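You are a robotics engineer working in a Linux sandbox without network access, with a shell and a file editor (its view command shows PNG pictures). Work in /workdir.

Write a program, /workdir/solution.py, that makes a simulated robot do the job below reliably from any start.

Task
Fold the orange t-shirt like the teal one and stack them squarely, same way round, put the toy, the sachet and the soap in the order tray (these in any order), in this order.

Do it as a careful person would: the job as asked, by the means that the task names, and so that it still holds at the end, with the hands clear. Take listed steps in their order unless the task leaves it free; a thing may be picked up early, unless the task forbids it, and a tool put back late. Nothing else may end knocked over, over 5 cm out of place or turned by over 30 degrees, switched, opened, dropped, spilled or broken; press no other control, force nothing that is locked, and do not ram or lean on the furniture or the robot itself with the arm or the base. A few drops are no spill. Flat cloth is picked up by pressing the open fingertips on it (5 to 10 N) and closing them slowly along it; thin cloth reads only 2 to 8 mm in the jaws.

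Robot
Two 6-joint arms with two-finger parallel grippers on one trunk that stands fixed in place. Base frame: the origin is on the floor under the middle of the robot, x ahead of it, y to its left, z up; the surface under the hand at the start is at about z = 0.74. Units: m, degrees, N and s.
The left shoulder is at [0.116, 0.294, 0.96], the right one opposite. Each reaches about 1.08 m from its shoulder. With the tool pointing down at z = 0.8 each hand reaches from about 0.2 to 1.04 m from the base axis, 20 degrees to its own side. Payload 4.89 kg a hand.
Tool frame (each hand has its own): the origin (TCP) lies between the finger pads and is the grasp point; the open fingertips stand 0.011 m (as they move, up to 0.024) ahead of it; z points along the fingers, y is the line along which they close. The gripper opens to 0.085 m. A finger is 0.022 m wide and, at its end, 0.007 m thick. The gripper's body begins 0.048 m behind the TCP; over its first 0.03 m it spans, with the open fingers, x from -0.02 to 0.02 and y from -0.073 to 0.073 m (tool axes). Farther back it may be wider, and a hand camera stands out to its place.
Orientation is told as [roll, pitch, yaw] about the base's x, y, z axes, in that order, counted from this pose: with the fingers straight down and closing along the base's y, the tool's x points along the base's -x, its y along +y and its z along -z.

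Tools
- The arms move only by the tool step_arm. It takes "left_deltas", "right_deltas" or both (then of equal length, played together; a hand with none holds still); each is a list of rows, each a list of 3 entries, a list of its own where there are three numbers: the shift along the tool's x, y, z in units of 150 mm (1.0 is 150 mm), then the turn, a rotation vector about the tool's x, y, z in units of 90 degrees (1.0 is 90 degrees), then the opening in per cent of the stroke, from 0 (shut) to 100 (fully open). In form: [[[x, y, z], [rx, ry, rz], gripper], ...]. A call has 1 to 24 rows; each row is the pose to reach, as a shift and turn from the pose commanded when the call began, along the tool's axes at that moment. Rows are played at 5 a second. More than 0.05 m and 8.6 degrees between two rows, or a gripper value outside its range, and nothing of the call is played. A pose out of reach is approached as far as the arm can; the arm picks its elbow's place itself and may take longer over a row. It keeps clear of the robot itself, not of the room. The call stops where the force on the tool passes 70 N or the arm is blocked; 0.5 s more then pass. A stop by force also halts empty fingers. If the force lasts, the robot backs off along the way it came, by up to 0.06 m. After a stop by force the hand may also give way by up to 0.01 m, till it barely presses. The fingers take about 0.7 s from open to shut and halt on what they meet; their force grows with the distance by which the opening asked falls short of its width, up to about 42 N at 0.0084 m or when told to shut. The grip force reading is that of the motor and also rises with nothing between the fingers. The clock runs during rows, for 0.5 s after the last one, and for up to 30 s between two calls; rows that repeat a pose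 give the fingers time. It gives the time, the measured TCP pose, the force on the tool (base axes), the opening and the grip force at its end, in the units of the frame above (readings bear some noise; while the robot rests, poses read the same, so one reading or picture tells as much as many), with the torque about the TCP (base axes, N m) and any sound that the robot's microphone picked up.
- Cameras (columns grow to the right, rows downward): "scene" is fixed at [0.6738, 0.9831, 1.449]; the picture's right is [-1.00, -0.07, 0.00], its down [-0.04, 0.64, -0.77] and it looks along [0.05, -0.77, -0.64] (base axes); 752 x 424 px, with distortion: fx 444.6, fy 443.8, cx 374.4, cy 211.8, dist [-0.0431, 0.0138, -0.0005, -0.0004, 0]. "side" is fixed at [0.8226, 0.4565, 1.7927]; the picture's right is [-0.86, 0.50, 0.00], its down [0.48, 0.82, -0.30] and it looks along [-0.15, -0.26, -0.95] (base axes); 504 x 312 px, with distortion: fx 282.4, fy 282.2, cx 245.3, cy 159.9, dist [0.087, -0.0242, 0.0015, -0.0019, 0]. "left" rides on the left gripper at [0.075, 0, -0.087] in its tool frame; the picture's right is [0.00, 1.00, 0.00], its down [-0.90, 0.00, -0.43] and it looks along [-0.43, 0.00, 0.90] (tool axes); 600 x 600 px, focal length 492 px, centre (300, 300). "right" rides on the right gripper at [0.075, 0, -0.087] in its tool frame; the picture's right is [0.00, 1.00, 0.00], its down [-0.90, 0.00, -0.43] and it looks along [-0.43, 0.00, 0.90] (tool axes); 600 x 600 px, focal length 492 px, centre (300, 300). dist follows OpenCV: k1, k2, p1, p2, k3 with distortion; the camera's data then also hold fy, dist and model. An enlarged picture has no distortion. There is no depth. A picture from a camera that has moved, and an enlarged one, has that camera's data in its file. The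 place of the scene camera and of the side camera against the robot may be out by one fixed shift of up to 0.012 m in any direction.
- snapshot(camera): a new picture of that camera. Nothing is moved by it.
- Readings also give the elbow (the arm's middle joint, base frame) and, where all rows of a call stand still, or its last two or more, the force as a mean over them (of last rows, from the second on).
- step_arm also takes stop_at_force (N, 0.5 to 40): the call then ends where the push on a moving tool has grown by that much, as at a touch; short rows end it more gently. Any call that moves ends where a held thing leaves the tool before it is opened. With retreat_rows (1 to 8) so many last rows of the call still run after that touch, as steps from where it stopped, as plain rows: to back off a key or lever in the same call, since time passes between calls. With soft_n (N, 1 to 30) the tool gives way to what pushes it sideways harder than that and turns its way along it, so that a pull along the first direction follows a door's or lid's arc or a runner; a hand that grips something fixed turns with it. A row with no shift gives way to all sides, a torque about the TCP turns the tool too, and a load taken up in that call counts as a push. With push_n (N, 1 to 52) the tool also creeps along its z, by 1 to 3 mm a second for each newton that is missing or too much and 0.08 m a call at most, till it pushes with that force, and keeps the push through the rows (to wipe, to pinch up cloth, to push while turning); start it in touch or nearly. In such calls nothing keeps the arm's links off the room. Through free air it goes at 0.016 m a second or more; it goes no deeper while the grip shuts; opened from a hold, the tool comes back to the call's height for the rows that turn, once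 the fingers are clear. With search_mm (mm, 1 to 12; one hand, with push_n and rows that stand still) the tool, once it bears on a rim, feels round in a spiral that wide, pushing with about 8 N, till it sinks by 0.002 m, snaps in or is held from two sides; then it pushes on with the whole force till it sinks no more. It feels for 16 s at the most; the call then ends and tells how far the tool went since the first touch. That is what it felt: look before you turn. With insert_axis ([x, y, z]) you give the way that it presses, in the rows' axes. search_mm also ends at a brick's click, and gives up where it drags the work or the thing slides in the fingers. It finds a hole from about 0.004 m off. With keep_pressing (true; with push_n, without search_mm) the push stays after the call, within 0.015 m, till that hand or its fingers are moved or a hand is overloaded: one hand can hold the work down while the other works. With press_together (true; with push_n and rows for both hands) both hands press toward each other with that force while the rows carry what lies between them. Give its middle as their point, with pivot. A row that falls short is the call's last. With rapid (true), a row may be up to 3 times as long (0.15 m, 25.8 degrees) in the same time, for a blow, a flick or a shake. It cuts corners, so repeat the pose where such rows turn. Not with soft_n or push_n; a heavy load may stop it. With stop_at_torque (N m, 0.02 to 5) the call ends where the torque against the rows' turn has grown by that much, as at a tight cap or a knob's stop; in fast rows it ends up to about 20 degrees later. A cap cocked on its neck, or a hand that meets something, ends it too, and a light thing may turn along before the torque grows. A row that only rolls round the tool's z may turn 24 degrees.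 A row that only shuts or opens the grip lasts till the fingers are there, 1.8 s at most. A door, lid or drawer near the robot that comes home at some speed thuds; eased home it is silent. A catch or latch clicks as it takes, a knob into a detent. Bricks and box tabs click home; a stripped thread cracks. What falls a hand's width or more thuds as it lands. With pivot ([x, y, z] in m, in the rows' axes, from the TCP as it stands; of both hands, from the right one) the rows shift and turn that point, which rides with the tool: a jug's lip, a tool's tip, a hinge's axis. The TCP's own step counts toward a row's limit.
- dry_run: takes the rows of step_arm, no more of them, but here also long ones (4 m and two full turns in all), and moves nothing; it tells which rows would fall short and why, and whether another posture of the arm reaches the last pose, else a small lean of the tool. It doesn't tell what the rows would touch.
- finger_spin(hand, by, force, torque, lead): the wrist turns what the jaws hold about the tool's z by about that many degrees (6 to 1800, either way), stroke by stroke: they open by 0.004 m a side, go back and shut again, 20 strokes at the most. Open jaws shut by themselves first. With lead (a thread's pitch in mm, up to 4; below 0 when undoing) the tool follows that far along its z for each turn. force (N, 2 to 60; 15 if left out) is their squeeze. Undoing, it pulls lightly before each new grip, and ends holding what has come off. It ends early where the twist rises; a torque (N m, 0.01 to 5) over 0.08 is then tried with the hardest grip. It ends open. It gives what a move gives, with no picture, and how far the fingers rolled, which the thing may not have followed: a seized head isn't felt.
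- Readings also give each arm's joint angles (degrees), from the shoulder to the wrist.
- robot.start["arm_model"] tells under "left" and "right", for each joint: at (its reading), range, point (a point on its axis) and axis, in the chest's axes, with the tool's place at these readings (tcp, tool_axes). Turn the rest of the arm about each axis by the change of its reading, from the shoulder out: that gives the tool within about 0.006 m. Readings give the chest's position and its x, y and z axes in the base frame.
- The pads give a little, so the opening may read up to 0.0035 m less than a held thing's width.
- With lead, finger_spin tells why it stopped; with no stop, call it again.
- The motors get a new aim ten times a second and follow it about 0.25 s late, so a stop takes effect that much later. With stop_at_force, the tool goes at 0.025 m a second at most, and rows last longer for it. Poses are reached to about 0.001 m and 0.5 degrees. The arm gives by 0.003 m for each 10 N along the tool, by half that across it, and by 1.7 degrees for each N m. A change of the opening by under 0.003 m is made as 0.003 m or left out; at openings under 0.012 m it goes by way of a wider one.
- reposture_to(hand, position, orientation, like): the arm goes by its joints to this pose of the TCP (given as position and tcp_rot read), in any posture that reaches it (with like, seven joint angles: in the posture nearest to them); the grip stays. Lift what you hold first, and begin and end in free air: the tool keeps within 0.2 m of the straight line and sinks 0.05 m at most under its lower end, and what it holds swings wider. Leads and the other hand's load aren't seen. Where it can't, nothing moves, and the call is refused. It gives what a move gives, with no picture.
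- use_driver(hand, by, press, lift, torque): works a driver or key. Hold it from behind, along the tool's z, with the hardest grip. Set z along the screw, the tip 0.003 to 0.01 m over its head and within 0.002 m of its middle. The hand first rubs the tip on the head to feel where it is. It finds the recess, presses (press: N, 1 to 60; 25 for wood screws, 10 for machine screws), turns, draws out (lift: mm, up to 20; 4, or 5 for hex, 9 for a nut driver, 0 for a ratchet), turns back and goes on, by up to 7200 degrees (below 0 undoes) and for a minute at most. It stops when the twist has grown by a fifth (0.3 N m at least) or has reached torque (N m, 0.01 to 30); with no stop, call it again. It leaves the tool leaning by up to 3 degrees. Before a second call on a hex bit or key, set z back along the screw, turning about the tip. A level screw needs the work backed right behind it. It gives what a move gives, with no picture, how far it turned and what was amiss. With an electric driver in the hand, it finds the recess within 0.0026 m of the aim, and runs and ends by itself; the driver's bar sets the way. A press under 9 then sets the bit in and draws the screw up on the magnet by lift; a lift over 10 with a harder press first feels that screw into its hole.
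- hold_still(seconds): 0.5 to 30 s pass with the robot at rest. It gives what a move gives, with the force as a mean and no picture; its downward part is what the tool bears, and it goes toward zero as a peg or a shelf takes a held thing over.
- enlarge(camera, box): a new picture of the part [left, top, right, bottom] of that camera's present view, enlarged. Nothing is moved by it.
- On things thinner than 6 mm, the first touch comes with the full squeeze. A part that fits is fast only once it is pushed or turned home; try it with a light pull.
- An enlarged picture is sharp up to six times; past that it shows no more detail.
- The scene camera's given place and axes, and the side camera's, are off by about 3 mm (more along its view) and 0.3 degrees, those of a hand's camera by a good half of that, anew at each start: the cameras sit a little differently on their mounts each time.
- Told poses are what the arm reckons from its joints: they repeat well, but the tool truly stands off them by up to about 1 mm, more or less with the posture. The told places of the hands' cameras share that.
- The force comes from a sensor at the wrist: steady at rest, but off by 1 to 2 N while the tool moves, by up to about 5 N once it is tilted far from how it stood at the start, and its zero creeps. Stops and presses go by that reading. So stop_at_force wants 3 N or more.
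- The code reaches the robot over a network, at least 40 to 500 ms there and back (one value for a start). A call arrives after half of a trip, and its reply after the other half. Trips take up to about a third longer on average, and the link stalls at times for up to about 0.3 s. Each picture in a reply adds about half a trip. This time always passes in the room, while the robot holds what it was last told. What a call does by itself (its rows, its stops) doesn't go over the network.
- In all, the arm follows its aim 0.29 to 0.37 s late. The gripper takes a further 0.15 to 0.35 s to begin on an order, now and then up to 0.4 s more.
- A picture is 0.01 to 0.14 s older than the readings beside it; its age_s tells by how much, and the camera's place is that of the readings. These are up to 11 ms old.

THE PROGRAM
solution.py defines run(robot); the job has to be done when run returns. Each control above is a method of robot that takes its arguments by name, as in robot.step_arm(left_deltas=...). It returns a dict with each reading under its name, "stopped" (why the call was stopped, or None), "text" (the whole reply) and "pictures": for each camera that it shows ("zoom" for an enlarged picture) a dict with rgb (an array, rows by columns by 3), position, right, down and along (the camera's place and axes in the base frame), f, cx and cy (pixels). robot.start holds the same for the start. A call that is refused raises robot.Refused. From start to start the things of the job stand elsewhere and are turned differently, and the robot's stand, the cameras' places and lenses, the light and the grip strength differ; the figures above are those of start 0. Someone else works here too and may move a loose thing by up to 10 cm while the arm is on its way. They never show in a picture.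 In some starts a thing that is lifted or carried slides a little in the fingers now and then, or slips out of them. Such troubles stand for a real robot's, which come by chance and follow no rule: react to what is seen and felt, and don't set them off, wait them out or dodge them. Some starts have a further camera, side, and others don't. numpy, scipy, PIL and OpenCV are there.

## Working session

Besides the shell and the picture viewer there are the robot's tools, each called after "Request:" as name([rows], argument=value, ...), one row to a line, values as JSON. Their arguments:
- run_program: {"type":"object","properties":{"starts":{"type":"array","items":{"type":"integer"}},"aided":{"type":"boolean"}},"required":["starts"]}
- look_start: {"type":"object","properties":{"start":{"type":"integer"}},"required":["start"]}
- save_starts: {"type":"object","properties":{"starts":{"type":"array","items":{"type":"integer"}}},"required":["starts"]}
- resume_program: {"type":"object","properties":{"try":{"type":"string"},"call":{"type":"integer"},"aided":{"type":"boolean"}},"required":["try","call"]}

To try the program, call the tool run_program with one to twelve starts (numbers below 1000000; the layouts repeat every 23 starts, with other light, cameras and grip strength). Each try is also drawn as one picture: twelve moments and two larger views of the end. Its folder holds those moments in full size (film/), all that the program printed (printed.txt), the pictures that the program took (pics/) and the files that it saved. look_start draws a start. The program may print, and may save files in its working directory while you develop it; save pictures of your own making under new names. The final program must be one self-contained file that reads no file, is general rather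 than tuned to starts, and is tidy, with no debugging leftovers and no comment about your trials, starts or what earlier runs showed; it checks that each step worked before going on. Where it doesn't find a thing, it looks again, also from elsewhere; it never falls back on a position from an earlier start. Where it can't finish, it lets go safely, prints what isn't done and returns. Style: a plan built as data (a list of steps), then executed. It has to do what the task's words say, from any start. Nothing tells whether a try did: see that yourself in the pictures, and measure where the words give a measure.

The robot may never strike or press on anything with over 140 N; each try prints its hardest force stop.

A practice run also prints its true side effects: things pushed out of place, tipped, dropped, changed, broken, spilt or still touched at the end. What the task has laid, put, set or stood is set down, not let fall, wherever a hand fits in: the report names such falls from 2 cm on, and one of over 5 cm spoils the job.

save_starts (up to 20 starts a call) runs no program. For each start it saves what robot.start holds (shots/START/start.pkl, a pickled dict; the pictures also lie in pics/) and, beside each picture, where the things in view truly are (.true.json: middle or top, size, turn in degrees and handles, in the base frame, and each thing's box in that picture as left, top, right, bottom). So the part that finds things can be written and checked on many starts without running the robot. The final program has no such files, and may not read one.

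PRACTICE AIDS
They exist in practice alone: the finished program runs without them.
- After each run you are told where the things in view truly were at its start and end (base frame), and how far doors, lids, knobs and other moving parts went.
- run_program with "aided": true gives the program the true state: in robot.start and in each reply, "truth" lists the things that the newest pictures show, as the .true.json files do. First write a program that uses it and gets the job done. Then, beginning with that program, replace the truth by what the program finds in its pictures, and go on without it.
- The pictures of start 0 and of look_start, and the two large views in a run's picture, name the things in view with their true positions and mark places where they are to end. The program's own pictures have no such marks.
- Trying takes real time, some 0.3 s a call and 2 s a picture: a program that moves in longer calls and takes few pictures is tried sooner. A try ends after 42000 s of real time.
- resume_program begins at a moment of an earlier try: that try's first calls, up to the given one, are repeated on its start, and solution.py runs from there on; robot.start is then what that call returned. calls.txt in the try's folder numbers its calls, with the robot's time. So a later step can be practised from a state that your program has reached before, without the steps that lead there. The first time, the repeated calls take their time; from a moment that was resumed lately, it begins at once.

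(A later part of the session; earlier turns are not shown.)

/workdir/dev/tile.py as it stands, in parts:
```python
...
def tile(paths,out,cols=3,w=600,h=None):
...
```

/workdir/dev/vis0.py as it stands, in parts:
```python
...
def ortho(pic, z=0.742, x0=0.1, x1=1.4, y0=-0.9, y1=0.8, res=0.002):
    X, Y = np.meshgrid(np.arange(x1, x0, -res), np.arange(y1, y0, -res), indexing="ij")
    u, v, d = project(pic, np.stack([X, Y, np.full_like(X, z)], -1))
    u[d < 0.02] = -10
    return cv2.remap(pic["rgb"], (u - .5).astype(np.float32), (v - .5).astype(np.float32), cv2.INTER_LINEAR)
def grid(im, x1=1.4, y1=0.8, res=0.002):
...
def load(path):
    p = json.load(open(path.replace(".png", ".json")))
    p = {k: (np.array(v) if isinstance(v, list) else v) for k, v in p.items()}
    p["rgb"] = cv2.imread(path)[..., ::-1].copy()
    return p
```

View /workdir/dev/t.png

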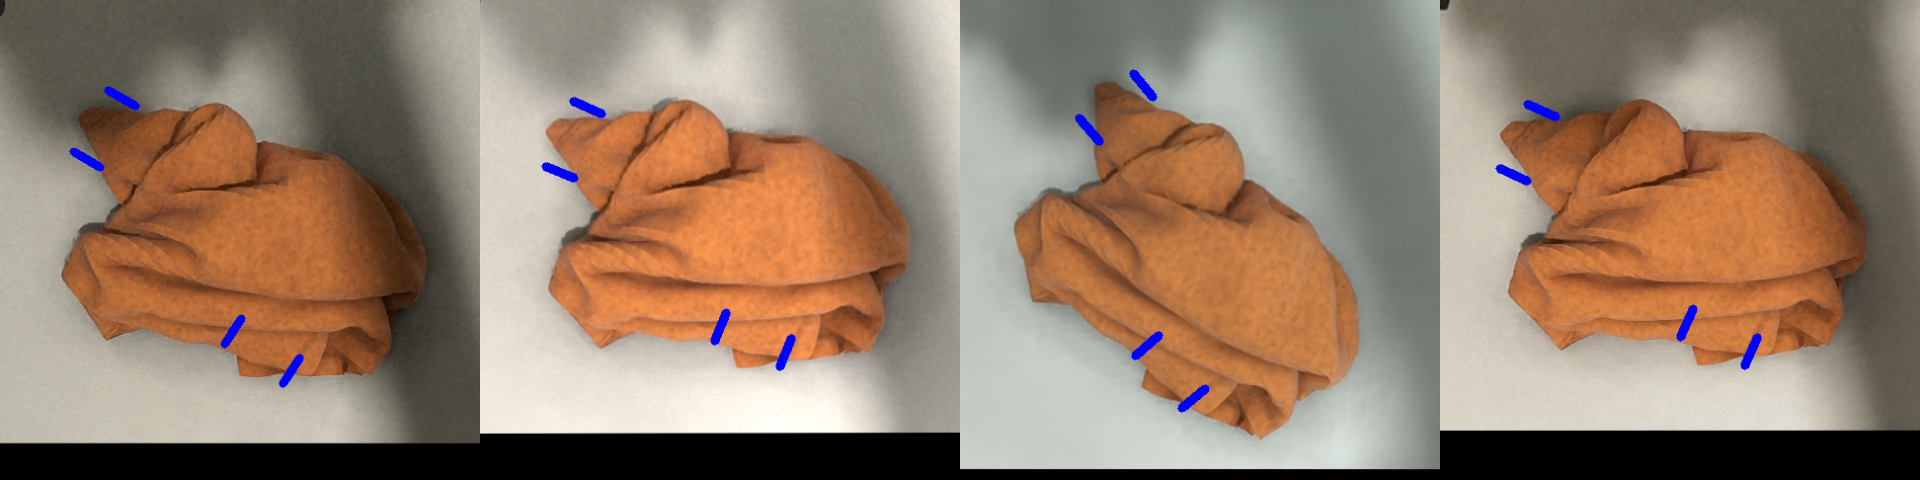

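```bash
cd /workdir; ls; ls runs dev src; cat src/a_core.py
```

```text
__pycache__
dev
pics
runs
shots
solution.py
src
start0
dev:
build.sh
devkit.py
e1.py
e2.py
kin.py
lib0.py
m.png
m_left.png
m_right.png
mont.py
mont2.py
t.png
tile.py
vis0.py

runs:
002_start0
003_start0
003_start1
004_start0
004_start1
004_start10
004_start11
004_start2
004_start3
004_start4
004_start5
004_start6
004_start7
004_start8
004_start9

src:
a_core.py
import math

import cv2
import numpy as np
from scipy import ndimage, optimize
from scipy.spatial.transform import Rotation

HANDS = ("left", "right")
SIDE = {"left": 1.0, "right": -1.0}
OTHER = {"left": "right", "right": "left"}
DOWN = np.diag([-1.0, 1.0, -1.0])
UP = np.array([0.0, 0.0, 1.0])
STROKE = 0.085
MAX_STRETCH = 0.803


class Trouble(Exception):
    """A step could not be done."""


# ---------------------------------------------------------------- geometry

def vec(*values):
    return np.array(values, float)


def at(xy, z):
    return vec(xy[0], xy[1], z)


def unit(v):
    return np.asarray(v, float) / max(np.linalg.norm(v), 1e-9)


def way(degrees):
    return vec(math.cos(math.radians(degrees)), math.sin(math.radians(degrees)))


def bearing(v):
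    return math.degrees(math.atan2(v[1], v[0]))


def wrap(degrees, period=360.0):
    return (degrees + period / 2) % period - period / 2


def across(v):
    return vec(-v[1], v[0])


def tool(yaw=0.0, lean=0.0, toward=None):
    """Tool axes: fingers down, turned by yaw, then tipped by lean toward a bearing."""
    axis = at(-across(way(yaw if toward is None else toward)), 0.0)
    turn = Rotation.from_rotvec(axis * lean, degrees=True) * Rotation.from_euler("z", yaw, degrees=True)
    return turn.as_matrix() @ DOWN


def tips_ahead(opening):
    """How far the fingertips stand ahead of the TCP at an opening given in per cent."""
    swing = 0.0376 - STROKE * (1 - opening / 100) / 2
    return math.sqrt(0.0571 ** 2 - swing ** 2) - 0.0325


def shoulder(hand):
    return vec(0.06, 0.42 * SIDE[hand], 0.96)


def arm_shape(hand, position, axes):
    """Shoulder-to-wrist distance, distance from the wrist's singularity, and last joint's angle."""
    wrist = position - 0.242 * axes[:, 2] - shoulder(hand)
    radius = max(math.hypot(wrist[0], wrist[1]), 0.135)
    plane = way(bearing(wrist) + SIDE[hand] * math.degrees(math.asin(0.134 / radius)))
    link = np.cross(axes[:, 2], at(across(plane), 0.0))
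    joint = wrist - 0.1 * unit(link)
    roll = math.degrees(math.atan2(link @ axes[:, 1], -link @ axes[:, 0]))
    return math.hypot(joint[:2] @ plane, joint[2]), np.linalg.norm(link), roll


def reaches(hand, position, axes):
    stretch, clear, roll = arm_shape(hand, position, axes)
    return 0.2 < stretch <= MAX_STRETCH and clear > 0.5 and abs(roll) < 165


def outward(hand, position):
    return bearing(position[:2] - shoulder(hand)[:2])


def carrying(hand, position, yaw=0.0):
    """Tool axes that lean away from the shoulder just enough to reach a position."""
    for lean in np.arange(0.0, 91.0, 2.5):
        axes = tool(yaw, lean, outward(hand, position))
        if reaches(hand, position, axes):
            return axes
    return tool(yaw, 45.0, outward(hand, position))


def gripping(hand, tips, yaw, most=40.0):
    """Tool axes that reach a fingertip position with both tips level, or None."""
    sense = 1.0 if abs(wrap(yaw - outward(hand, tips))) < 90 else -1.0
    for lean in np.arange(0.0, most + 1, 2.5):
        axes = tool(yaw, sense * lean)
        if all(reaches(hand, tips - 0.024 * axes[:, 2] + rise * UP, axes) for rise in (0.0, 0.06)):
            return axes
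    return None


def tcp_over(tips, axes, opening):
    """TCP position that puts the lowest edge of the fingertips at a given point's height."""
    return tips - tips_ahead(opening) * axes[:, 2] + 0.009 * abs(axes[2, 0]) * UP


# ---------------------------------------------------------------- arms

class Arms:
    """Moves the two hands through base-frame waypoints (position, axes, opening)."""

    def __init__(self, robot):
        self.robot = robot
        self.position, self.axes, self.width, self.force = {}, {}, {}, {}
        self.read(robot.start)
        self.opening = {h: 0.0 if self.width[h] < 0.02 else min(100.0, 100 * self.width[h] / STROKE) for h in HANDS}

    def read(self, reply):
        self.reply = reply
        for h in HANDS:
            self.position[h] = np.array(reply[h + "_position"], float)
            self.axes[h] = Rotation.from_euler("xyz", reply[h + "_tcp_rot"], degrees=True).as_matrix() @ DOWN
            self.width[h] = reply[h + "_width"]
            self.force[h] = np.array(reply[h + "_contact_force"], float)

    def pose(self, hand):
        return self.position[hand], self.axes[hand], self.opening[hand]

    def row(self, hand, pose):
        own = self.axes[hand].T
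        shift = own @ (pose[0] - self.position[hand]) / 0.15
        turn = Rotation.from_matrix(own @ pose[1]).as_rotvec(degrees=True) / 90
        return [shift.tolist(), turn.tolist(), float(np.clip(pose[2], 0, 100))]

    def rows_through(self, routes, step, rapid):
        """Poses row by row. The hands pass their waypoints together; a fourth entry asks for so many rows."""
        now = {h: self.pose(h) for h in routes}
        poses = {h: [] for h in routes}
        for k in range(max(map(len, routes.values()))):
            count, goal, turn = 1, {}, {}
            for h, route in routes.items():
                point = (tuple(route[k]) if k < len(route) else ()) + (None,) * 4
                goal[h] = tuple(old if new is None else new for old, new in zip(now[h], point))
                turn[h] = Rotation.from_matrix(now[h][1].T @ goal[h][1]).as_rotvec()
                count = max(count, point[3] or 1, math.ceil(np.linalg.norm(goal[h][0] - now[h][0]) / step),
                            math.ceil(math.degrees(np.linalg.norm(turn[h])) / (22.0 if rapid else 7.8)))
            for h in routes:
                for part in np.arange(1, count + 1) / count:
                    poses[h].append((now[h][0] + part * (goal[h][0] - now[h][0]),
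                                     now[h][1] @ Rotation.from_rotvec(part * turn[h]).as_matrix(),
                                     now[h][2] + part * (goal[h][2] - now[h][2])))
            now = goal
        return poses

    def move(self, routes, step=0.046, **options):
        """Plays the routes; returns why the robot stopped early, or None."""
        poses = self.rows_through(routes, step, options.get("rapid", False))
        total = len(next(iter(poses.values())))
        size = math.ceil(total / math.ceil(total / 24))
        for first in range(0, total, size):
            part = {h: rows[first:first + size] for h, rows in poses.items()}
            deltas = {h + "_deltas": [self.row(h, pose) for pose in rows] for h, rows in part.items()}
            self.read(self.robot.step_arm(**deltas, **options))
            for h, rows in part.items():
                self.opening[h] = rows[-1][2]
            if self.reply["stopped"]:
                return self.reply["stopped"]
        return None

    def hurry(self, routes):
        """Moves empty hands quickly through free air."""
        return self.move(routes, step=0.10, rapid=True)

    def picture(self, camera):
        return self.robot.snapshot(camera=camera)["pictures"][camera]


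# ---------------------------------------------------------------- pictures

def project(picture, points):
    """Pixel columns, rows and depths of base-frame points."""
    offset = np.asarray(points, np.float32) - picture["position"].astype(np.float32)
    depth = offset @ picture["along"].astype(np.float32)
    x, y = (offset @ picture[k].astype(np.float32) / np.maximum(depth, 1e-3) for k in ("right", "down"))
    if "dist" in picture:
        k1, k2, p1, p2, k3 = picture["dist"]
        r2 = np.minimum(x * x + y * y, 2.0)
        gain = 1 + r2 * (k1 + r2 * (k2 + r2 * k3))
        x, y = (x * gain + 2 * p1 * x * y + p2 * (r2 + 2 * x * x), y * gain + p1 * (r2 + 2 * y * y) + 2 * p2 * x * y)
    return picture["cx"] + picture["f"] * x, picture["cy"] + picture.get("fy", picture["f"]) * y, depth


class Grid:
    """A level raster over the table: rows run along x, columns along y."""

    def __init__(self, low, high, cell):
        self.low, self.cell = vec(*low), cell
        self.shape = tuple(int((b - a) / cell) for a, b in zip(low, high))
        self.xy = (self.low + cell * np.stack(np.indices(self.shape), -1)).astype(np.float32)

    def index(self, points):
        return (np.asarray(points) - self.low) / self.cell

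    def place(self, indices):
        return self.low + self.cell * np.asarray(indices, float)

    def view(self, picture, z, image=None):
        """The picture (or an image of its size) as it falls on the plane at height z, and where it covers."""
        image = picture["rgb"] if image is None else image
        u, v, depth = project(picture, np.dstack([self.xy, np.full(self.shape, z, np.float32)]))
        seen = (depth > 0.02) & (u > 1) & (v > 1) & (u < image.shape[1] - 1) & (v < image.shape[0] - 1)
        u, v = (np.where(seen, c - 0.5, -9).astype(np.float32) for c in (u, v))
        return cv2.remap(image, u, v, cv2.INTER_LINEAR), seen


# Hue range in degrees, least saturation and least brightness (0 to 1).
COLOURS = {
    "orange": (13, 35, 0.42, 0.08),
    "teal": (160, 200, 0.33, 0.12),
    "toy": (-16, 10, 0.50, 0.12),
    "soap": (115, 160, 0.35, 0.12),
    "sachet": (245, 295, 0.25, 0.12),
    "tray": (39, 64, 0.50, 0.12),
}


def coloured(rgb, name):
    low, high, saturation, brightness = COLOURS[name]
    hsv = cv2.cvtColor(cv2.GaussianBlur(rgb.astype(np.float32) / 255, (0, 0), 0.8), cv2.COLOR_RGB2HSV)
    return ((hsv[..., 0] - low) % 360 <= high - low) & (hsv[..., 1] > saturation) & (hsv[..., 2] > brightness)


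def disc(radius):
    size = 2 * max(1, int(round(radius))) + 1
    return cv2.getStructuringElement(cv2.MORPH_ELLIPSE, (size, size))


def morph(mask, operation, radius):
    return cv2.morphologyEx(mask.astype(np.uint8), operation, disc(radius)) > 0


def largest(mask):
    labels, count = ndimage.label(mask)
    if count == 0:
        return mask
    return labels == 1 + np.argmax(np.bincount(labels.ravel())[1:])


def outline(grid, mask):
    contours, _ = cv2.findContours(mask.astype(np.uint8), cv2.RETR_EXTERNAL, cv2.CHAIN_APPROX_NONE)
    return grid.place(max(contours, key=len)[:, 0, ::-1])
```

```bash
cd /workdir; cat dev/devkit.py dev/build.sh dev/e2.py dev/vis0.py dev/tile.py
```

```text
# development helpers: logging wrapper round the robot
import time, os, re, pickle
START = int(re.search(r'start(\d+)', os.getcwd()).group(1)) if 'start' in os.getcwd() else -1
class Logged:
    def __init__(self, robot):
        self._r = robot; self.start = robot.start; self.Refused = robot.Refused; self.n = 0; self.t0 = time.time(); self.truth = robot.start.get('truth')
    def __getattr__(self, name):
        f = getattr(self._r, name)
        def call(**k):
            t0 = time.time(); r = f(**k); self.n += 1
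            if r.get('truth'): self.truth = r['truth']
            if name == 'step_arm':
                rows = len(k.get('left_deltas') or k.get('right_deltas'))
                s = ' | '.join(f"{h[0]} {r[h+'_position']} {r[h+'_tcp_rot']} F{r[h+'_contact_force']} w{r[h+'_width']} g{r[h+'_grasp_force']}" for h in ('left', 'right') if h + '_deltas' in k)
                extra = [l for l in r['text'].split('\n') if not re.match(r'(t:|left_|right_|chest|left joints|right joints)', l)]
                print(f"[{self.n}] {rows}r t={r['t']} real={time.time()-t0:.0f} {s} {'STOP ' + r['stopped'] if r['stopped'] else ''} {extra if extra else ''}".replace(', ', ','), flush=True)
            elif name in ('snapshot', 'enlarge'):
                print(f"[{self.n}] {name} {k} real={time.time()-t0:.0f}", flush=True)
            else:
                print(f"[{self.n}] {name} real={time.time()-t0:.0f} {r['text'][:300]}", flush=True)
            return r
        return call
    def thing(self, name='orange t-shirt'):
        for t in self.truth or []:
            if t['name'] == name: return t
    def say(self):
        t = self.thing()
        if t: print('   TRUTH', t['own_corners'], 'neck', t['neck'], 'open', t['lies_open'], 'top', t['top_z'], flush=True)
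#!/bin/bash
# build.sh experiment.py : core + devkit + experiment
cd /workdir; cat src/[a-y]_*.py dev/devkit.py "$1" > solution.py; python3 -m py_compile solution.py && date
EDGE = {0: .42, 1: .57, 2: .22, 3: .52, 4: .37, 5: .27, 6: .47, 7: .37, 8: .37, 9: .42, 10: .47, 11: .42}
T = 0.74
G = Grid((0.15, -0.9), (1.3, 0.4), 0.002)
def mask_of(pic):
    m, seen = G.view(pic, T + 0.004, coloured(pic['rgb'], 'orange').astype(np.uint8) * 255)
    return largest(morph(m > 127, cv2.MORPH_OPEN, 2))
def corner_near(o, p, r=0.035):
    p = np.array(p[:2]); 
    if np.linalg.norm(o - p, axis=1).min() > 0.02:
        return p, unit(p - o.mean(0))
    k = 10; n = len(o); idx = np.where(np.linalg.norm(o - p, axis=1) < r)[0]
    best = max(idx, key=lambda i: np.linalg.norm(o[i] - (o[i - k] + o[(i + k) % n]) / 2) - 0.2 * np.linalg.norm(o[i] - p))
    return o[best], unit(o[best] - (o[best - k] + o[(best + k) % n]) / 2)
def pick_yaw(h, xy, b0, b1):
    turn = wrap(b1 - b0); opts = []
    for y in (wrap(b0), wrap(b0 + 180)):
        ax = gripping(h, at(xy, T), y)
        if ax is not None:
            pl = outward(h, at(xy, T))
            opts.append((max(abs(y - pl), abs(y + turn - pl)), y))
    y = min(opts)[1]
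    return y, y + turn
def pinch(A, spec, opening=50, press=0.0015, hover=0.07):
    above, down = {}, {}
    for h, (xy, yaw) in spec.items():
        axes = gripping(h, at(xy, T), yaw)
        p = tcp_over(at(xy, T + press), axes, opening)
        above[h] = [(p + (hover + 0.05) * UP, axes, opening), (p + hover * UP,)]
        down[h] = [(p + 0.008 * UP,), (p,), (None, None, 0.0)]
    A.hurry(above)
    A.move(down)
def look(A, R, xw, edge):
    x = max(edge + 0.1, xw - 0.16)
    p = vec(x, -0.22, 1.33)
    A.hurry({'right': [(A.position['right'] + 0.1 * UP,), (p, carrying('right', p), 100)], 'left': [(A.position['left'] + 0.1 * UP,), (vec(0.55, 0.25, 1.05), tool(), 100)]})
    pic = A.picture('right'); R.say()
    return outline(G, mask_of(pic))
def hold(A, mid, d, z, yaws, ang=90):
    out = {}
    for h in HANDS:
        p = at(mid + SIDE[h] * d / 2 * way(ang), z); out[h] = (p, carrying(h, p, yaws[h]))
    return out
def spread(A, R, pts, d0, d1, z, xw, edge, drag):
    yaws = {}; spec = {}
    for h, (p, d) in pts.items():
        xy = p - 0.02 * d
        y0, yaws[h] = pick_yaw(h, xy, bearing(d), 90 * SIDE[h]); spec[h] = (xy, y0)
    print('spec', spec, yaws)
    pinch(A, spec)
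    mid = vec(xw - drag * 0.4, -0.2)
    H = hold(A, mid, d0, z, yaws)
    A.move({h: [(A.position[h] + 0.1 * UP,), H[h]] for h in HANDS})
    d = d0
    while d < d1 and abs(A.force['left'][1] - A.force['right'][1]) / 2 < 2.5:
        d += 0.025; H = hold(A, mid, d, z, yaws); A.move({h: [H[h]] for h in HANDS})
    A.picture('scene'); R.say()
    end = mid + vec(drag, 0)
    H = hold(A, end, d - 0.012, T + 0.035, yaws)
    A.move({h: [H[h], (None, None, 40)] for h in HANDS})
def run(robot):
    R = Logged(robot); A = Arms(R)
    edge = EDGE[START]; xw = max(edge + 0.27, 0.6)
    s = R.thing(); c = np.array(s['centre'][:2]); neck = np.array(s['neck'][:2])
    A.hurry({'right': [(at(c - vec(0.02, 0), 1.05), tool(), 100)], 'left': [(vec(0.55, 0.42, 1.05),)]})
    o = outline(G, mask_of(A.picture('right')))
    d = unit(neck - c); tip = o[np.argmax(o @ d)]
    pts = {'right': corner_near(o, s['own_corners'][0]), 'left': corner_near(o, tip if START < 8 else s['own_corners'][2])}
    spread(A, R, pts, 0.40 if START < 8 else 0.46, 0.62, 1.05, xw, edge, 0.25 * (START % 2))
    o = look(A, R, xw, edge); s = R.thing()
    ids = (1, 3) if START % 4 < 2 else (0, 1)
    cs = [corner_near(o, s['own_corners'][i]) for i in ids]
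    cs.sort(key=lambda c: c[0][1])
    pts = {'right': cs[0], 'left': cs[1]}
    if ids == (1, 3):
        spread(A, R, pts, 0.46, 0.62, 1.05, xw, edge, 0)
    else:
        spread(A, R, pts, 0.26, 0.40, 1.22, xw - 0.04, edge, 0.42)
    look(A, R, xw, edge)
import numpy as np, cv2, json, pickle
def project(pic, P):
    d = np.asarray(P, float) - pic["position"]
    z = d @ pic["along"]
    zz = np.maximum(z, 1e-3)
    x, y = d @ pic["right"] / zz, d @ pic["down"] / zz
    if "dist" in pic:
        k1, k2, p1, p2, k3 = pic["dist"]
        r2 = np.minimum(x * x + y * y, 2.0)
        s = 1 + r2 * (k1 + r2 * (k2 + r2 * k3))
        x, y = x * s + 2 * p1 * x * y + p2 * (r2 + 2 * x * x), y * s + p1 * (r2 + 2 * y * y) + 2 * p2 * x * y
    return pic["cx"] + pic["f"] * x, pic["cy"] + pic.get("fy", pic["f"]) * y, z
def ortho(pic, z=0.742, x0=0.1, x1=1.4, y0=-0.9, y1=0.8, res=0.002):
    X, Y = np.meshgrid(np.arange(x1, x0, -res), np.arange(y1, y0, -res), indexing="ij")
    u, v, d = project(pic, np.stack([X, Y, np.full_like(X, z)], -1))
    u[d < 0.02] = -10
    return cv2.remap(pic["rgb"], (u - .5).astype(np.float32), (v - .5).astype(np.float32), cv2.INTER_LINEAR)
def grid(im, x1=1.4, y1=0.8, res=0.002):
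    im = im.copy()
    for x in np.arange(0, 1.5, .1):
        r = int(round((x1 - x) / res))
        if 0 <= r < im.shape[0]:
            im[r, ::4] = (0, 0, 255); cv2.putText(im, f"{x:.1f}", (2, r - 2), 0, .45, (255, 0, 255), 1)
    for y in np.arange(-1, 1, .1):
        c = int(round((y1 - y) / res))
        if 0 <= c < im.shape[1]:
            im[::4, c] = (0, 0, 255); cv2.putText(im, f"{y:.1f}", (c + 2, 12), 0, .4, (255, 0, 255), 1)
    return im
def load(path):
    p = json.load(open(path.replace(".png", ".json")))
    p = {k: (np.array(v) if isinstance(v, list) else v) for k, v in p.items()}
    p["rgb"] = cv2.imread(path)[..., ::-1].copy()
    return p
import sys,cv2,numpy as np
def tile(paths,out,cols=3,w=600,h=None):
    ims=[]
    for p in paths:
        im=cv2.imread(p) if isinstance(p,str) else p
        s=w/im.shape[1]
        im=cv2.resize(im,None,fx=s,fy=s,interpolation=cv2.INTER_AREA if s<1 else cv2.INTER_CUBIC)
        if isinstance(p,str): cv2.putText(im,'/'.join(p.split('/')[-3::2]),(5,18),0,0.55,(0,0,255),2)
        ims.append(im)
    H=max(i.shape[0] for i in ims)
    ims=[np.pad(i,((0,H-i.shape[0]),(0,max(0,w-i.shape[1])),(0,0)))[:,:w] for i in ims]
    while len(ims)%cols: ims.append(np.zeros_like(ims[0]))
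    cv2.imwrite(out,np.vstack([np.hstack(ims[i:i+cols]) for i in range(0,len(ims),cols)]))
if __name__=='__main__':
    tile(sys.argv[3:],'/workdir/dev/t.png',int(sys.argv[1]),int(sys.argv[2]))
```

View /workdir/start0/pics/000_side.png

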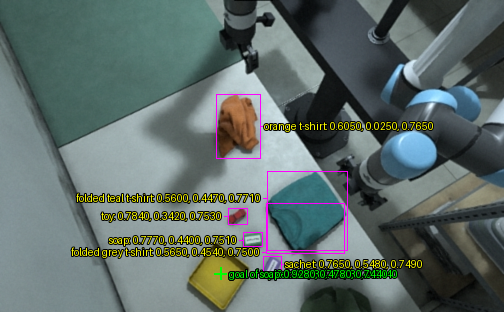

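```bash
cd /workdir; ls runs/004_start1 runs/004_start1/pics; cat shots/0/pics/*side*.true.json | head -c 4000; ls shots/0 shots/0/pics
```

```text
runs/004_start1:
calls.txt
film
film.png
pics
printed.txt
solution.py

runs/004_start1/pics:
000_left.json
000_left.png
000_right.json
000_right.png
000_scene.json
000_scene.png
000_side.json
000_side.png
002_right.json
002_right.png
009_scene.json
009_scene.png
013_right.json
013_right.png
023_scene.json
023_scene.png
027_right.json
027_right.png
{"time_s": 0.0, "things": [{"name": "orange t-shirt", "centre": [0.605, 0.025, 0.765], "corners": [[0.502, -0.037, 0.752], [0.597, -0.086, 0.756], [0.728, 0.11, 0.744], [0.606, 0.152, 0.756]], "top_z": 0.824, "own_corners": [[0.521, 0.04, 0.742], [0.597, -0.007, 0.754], [0.602, 0.127, 0.741], [0.576, -0.044, 0.741]], "lies_open": 0.19, "neck": [0.686, 0.099, 0.743], "box": [216, 94, 260, 158]}, {"name": "toy", "centre": [0.784, 0.342, 0.753], "size": [0.068, 0.031, 0.026], "yaw": 2.0, "tilt": 0, "foot_top_z": [0.74, 0.766], "box": [228, 208, 247, 224]}, {"name": "order tray", "top": [0.928, 0.478, 0.744], "size": [0.144, 0.144], "yaw": -66.0}, {"name": "sachet", "centre": [0.765, 0.548, 0.749], "size": [0.06, 0.042, 0.018], "yaw": 30.0, "tilt": 0, "foot_top_z": [0.74, 0.758], "box": [263, 256, 281, 278]}, {"name": "soap", "centre": [0.777, 0.44, 0.751], "size": [0.062, 0.038, 0.022], "yaw": -22.0, "tilt": 0, "foot_top_z": [0.74, 0.762], "box": [243, 232, 262, 246]}, {"name": "folded teal t-shirt", "centre": [0.56, 0.447, 0.771], "size": [0.215, 0.244, 0.021], "yaw": -87.0, "tilt": 0, "foot_top_z": [0.761, 0.781], "box": [267, 171, 347, 250]}, {"name": "folded grey t-shirt", "centre": [0.565, 0.454, 0.75], "size": [0.215, 0.244, 0.021], "yaw": -90.0, "tilt": 0, "foot_top_z": [0.74,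 0.761], "box": [266, 203, 344, 253]}]}shots/0:
pics
start.pkl

shots/0/pics:
000_left.json
000_left.png
000_left.true.json
000_right.json
000_right.png
000_right.true.json
000_scene.json
000_scene.png
000_scene.true.json
000_side.json
000_side.png
000_side.true.json
```

```bash
cd /workdir; for s in 0 1 2 3 4 5 6 7 8 9 10 11; do ls runs/004_start$s/pics | grep png | tr '\n' ' '; echo; done; python3 - <<'E'
import sys,glob; sys.path.insert(0,'dev')
from vis0 import *; from tile import tile
ims=[]
for s in range(12):
    fs=sorted(glob.glob(f'runs/004_start{s}/pics/*_right.png'))
    for f in fs[2:4]:
        im=ortho(load(f),x0=0.3,x1=1.1,y0=-0.6,y1=0.2,res=0.0025)[...,::-1].copy()
        cv2.putText(im,f'{s} {f[-13:-10]}',(5,18),0,0.6,(0,0,255),2)
        ims.append(im)
tile(ims,'dev/t.png',6,300)
E
```

```text
000_left.png 000_right.png 000_scene.png 000_side.png 002_right.png 007_scene.png 011_right.png 016_scene.png 020_right.png 
000_left.png 000_right.png 000_scene.png 000_side.png 002_right.png 009_scene.png 013_right.png 023_scene.png 027_right.png 
000_left.png 000_right.png 000_scene.png 000_side.png 002_right.png 009_scene.png 013_right.png 025_scene.png 029_right.png 
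000_left.png 000_right.png 000_scene.png 000_side.png 002_right.png 007_scene.png 011_right.png 
000_left.png 000_right.png 000_scene.png 000_side.png 002_right.png 009_scene.png 012_right.png 019_scene.png 022_right.png 
000_left.png 000_right.png 000_scene.png 000_side.png 002_right.png 009_scene.png 013_right.png 018_scene.png 022_right.png 
000_left.png 000_right.png 000_scene.png 000_side.png 002_right.png 007_scene.png 011_right.png 
000_left.png 000_right.png 000_scene.png 000_side.png 002_right.png 010_scene.png 014_right.png 
000_left.png 000_right.png 000_scene.png 000_side.png 002_right.png 016_scene.png 020_right.png 034_scene.png 038_right.png 
000_left.png 000_right.png 000_scene.png 000_side.png 002_right.png 016_scene.png 020_right.png 033_scene.png 037_right.png 
000_left.png 000_right.png 000_scene.png 000_side.png 002_right.png 016_scene.png 020_right.png 
000_left.png 000_right.png 000_scene.png 000_side.png 002_right.png 016_scene.png 020_right.png 025_scene.png 029_right.png 
```

View /workdir/dev/t.png

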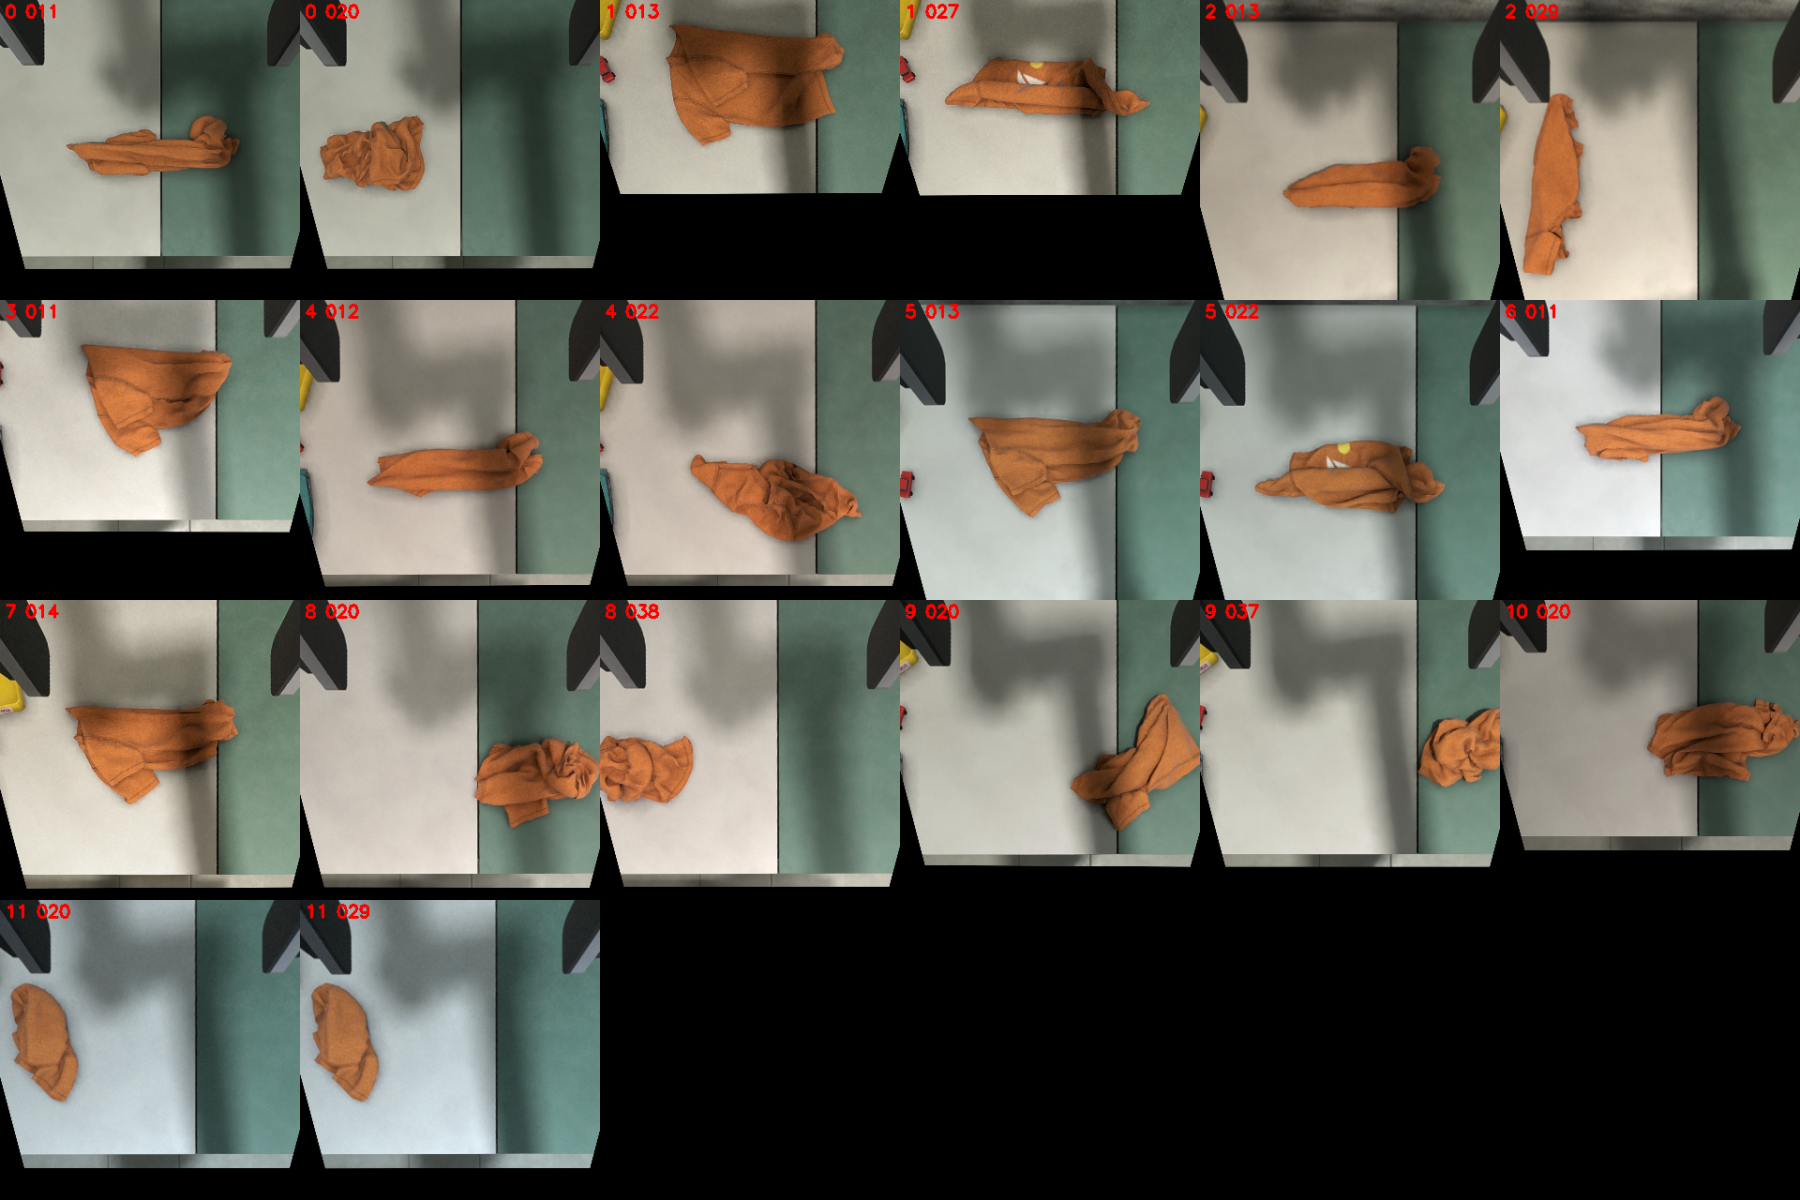

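```bash
cd /workdir; python3 - <<'E'
import sys,glob,json; sys.path.insert(0,'dev')
from vis0 import *; from tile import tile
ims=[]
for s,n in ((1,13),(3,11),(5,13),(7,14)):
    im=ortho(load(f'runs/004_start{s}/pics/{n:03d}_right.png'),x0=0.55,x1=1.1,y0=-0.5,y1=0.1,res=0.0008)
    im=grid(im,1.1,0.1,0.0008)[...,::-1].copy()
    ims.append(im)
tile(ims,'dev/t.png',2,750)
for s in range(12):
    t=None
    for f in glob.glob(f'shots/{s}/pics/*.true.json'):
        for th in json.load(open(f))['things']:
            if 'teal' in th['name']: t=th
    c=np.array(t['centre'][:2]); fr=c+[0.115,-0.095]; nr=c+[-0.115,-0.095]
    print(s,c,t['yaw'],'far right',np.hypot(*(fr-[.06,-.42])).round(3),'near right',np.hypot(*(nr-[.06,-.42])).round(3))
E
grep TRUTH runs/004_start{1,3,5,7}/printed.txt
```

```text
0 [0.56  0.447] -87.0 far right 0.987 near right 0.863
1 [0.719 0.271] -87.0 far right 0.977 near right 0.807
2 [0.38 0.31] -90.0 far right 0.77 near right 0.667
3 [0.662 0.285] -88.0 far right 0.941 near right 0.781
4 [0.526 0.256] -85.0 far right 0.822 near right 0.679
5 [0.436 0.333] -85.0 far right 0.821 near right 0.708
6 [0.631 0.452] -95.0 far right 1.036 near right 0.901
7 [0.536 0.318] -86.0 far right 0.873 near right 0.737
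8 [0.544 0.359] -89.0 far right 0.909 near right 0.777
9 [0.582 0.292] -91.0 far right 0.887 near right 0.739
10 [0.628 0.289] -91.0 far right 0.918 near right 0.763
11 [0.58  0.357] -87.0 far right 0.932 near right 0.793
runs/004_start1/printed.txt:   TRUTH [[0.774, -0.42, 0.8], [0.772, -0.429, 0.95], [0.707, -0.098, 0.865], [0.74, -0.06, 0.744]] neck [0.737, -0.004, 1.019] open 0.13 top 1.052
runs/004_start1/printed.txt:   TRUTH [[0.809, -0.421, 0.742], [0.954, -0.429, 0.742], [0.822, -0.102, 0.754], [0.742, -0.072, 0.741]] neck [0.996, -0.002, 0.742] open 0.58 top 0.775
runs/004_start1/printed.txt:   TRUTH [[0.831, -0.238, 0.84], [0.847, -0.482, 1.017], [0.888, -0.342, 0.757], [0.84, 0.071, 1.033]] neck [0.865, -0.077, 0.812] open 0.17 top 1.044
runs/004_start1/printed.txt:   TRUTH [[0.836, -0.243, 0.742], [0.83, -0.452, 0.742], [0.885, -0.336, 0.741], [0.834, 0.056, 0.759]] neck [0.888, -0.085, 0.742] open 0.31 top 0.791
runs/004_start3/printed.txt:   TRUTH [[0.763, -0.366, 0.852], [0.702, -0.37, 0.946], [0.649, -0.093, 0.858], [0.695, -0.123, 0.752]] neck [0.686, -0.021, 1.018] open 0.14 top 1.049
runs/004_start3/printed.txt:   TRUTH [[0.858, -0.374, 0.742], [0.884, -0.365, 0.76], [0.766, -0.11, 0.752], [0.712, -0.151, 0.741]] neck [0.946, -0.037, 0.742] open 0.41 top 0.799
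runs/004_start5/printed.txt:   TRUTH [[0.563, -0.421, 0.89], [0.527, -0.431, 0.963], [0.469, -0.094, 0.856], [0.535, -0.121, 0.773]] neck [0.498, -0.011, 1.027] open 0.16 top 1.053
runs/004_start5/printed.txt:   TRUTH [[0.707, -0.425, 0.742], [0.72, -0.425, 0.747], [0.584, -0.098, 0.753], [0.534, -0.144, 0.741]] neck [0.756, -0.023, 0.745] open 0.4 top 0.79
runs/004_start5/printed.txt:   TRUTH [[0.594, -0.394, 1.002], [0.604, -0.426, 1.015], [0.634, -0.366, 0.781], [0.6, 0.038, 1.037]] neck [0.628, -0.095, 0.799] open 0.17 top 1.051
runs/004_start5/printed.txt:   TRUTH [[0.571, -0.312, 0.75], [0.615, -0.428, 0.753], [0.632, -0.345, 0.741], [0.599, 0.04, 0.758]] neck [0.657, -0.094, 0.742] open 0.34 top 0.791
runs/004_start7/printed.txt:   TRUTH [[0.643, -0.398, 0.894], [0.583, -0.423, 0.964], [0.503, -0.089, 0.857], [0.56, -0.118, 0.766]] neck [0.539, -0.009, 1.028] open 0.16 top 1.048
runs/004_start7/printed.txt:   TRUTH [[0.764, -0.387, 0.742], [0.755, -0.41, 0.743], [0.611, -0.091, 0.751], [0.568, -0.13, 0.747]] neck [0.786, -0.007, 0.745] open 0.4 top 0.796
```

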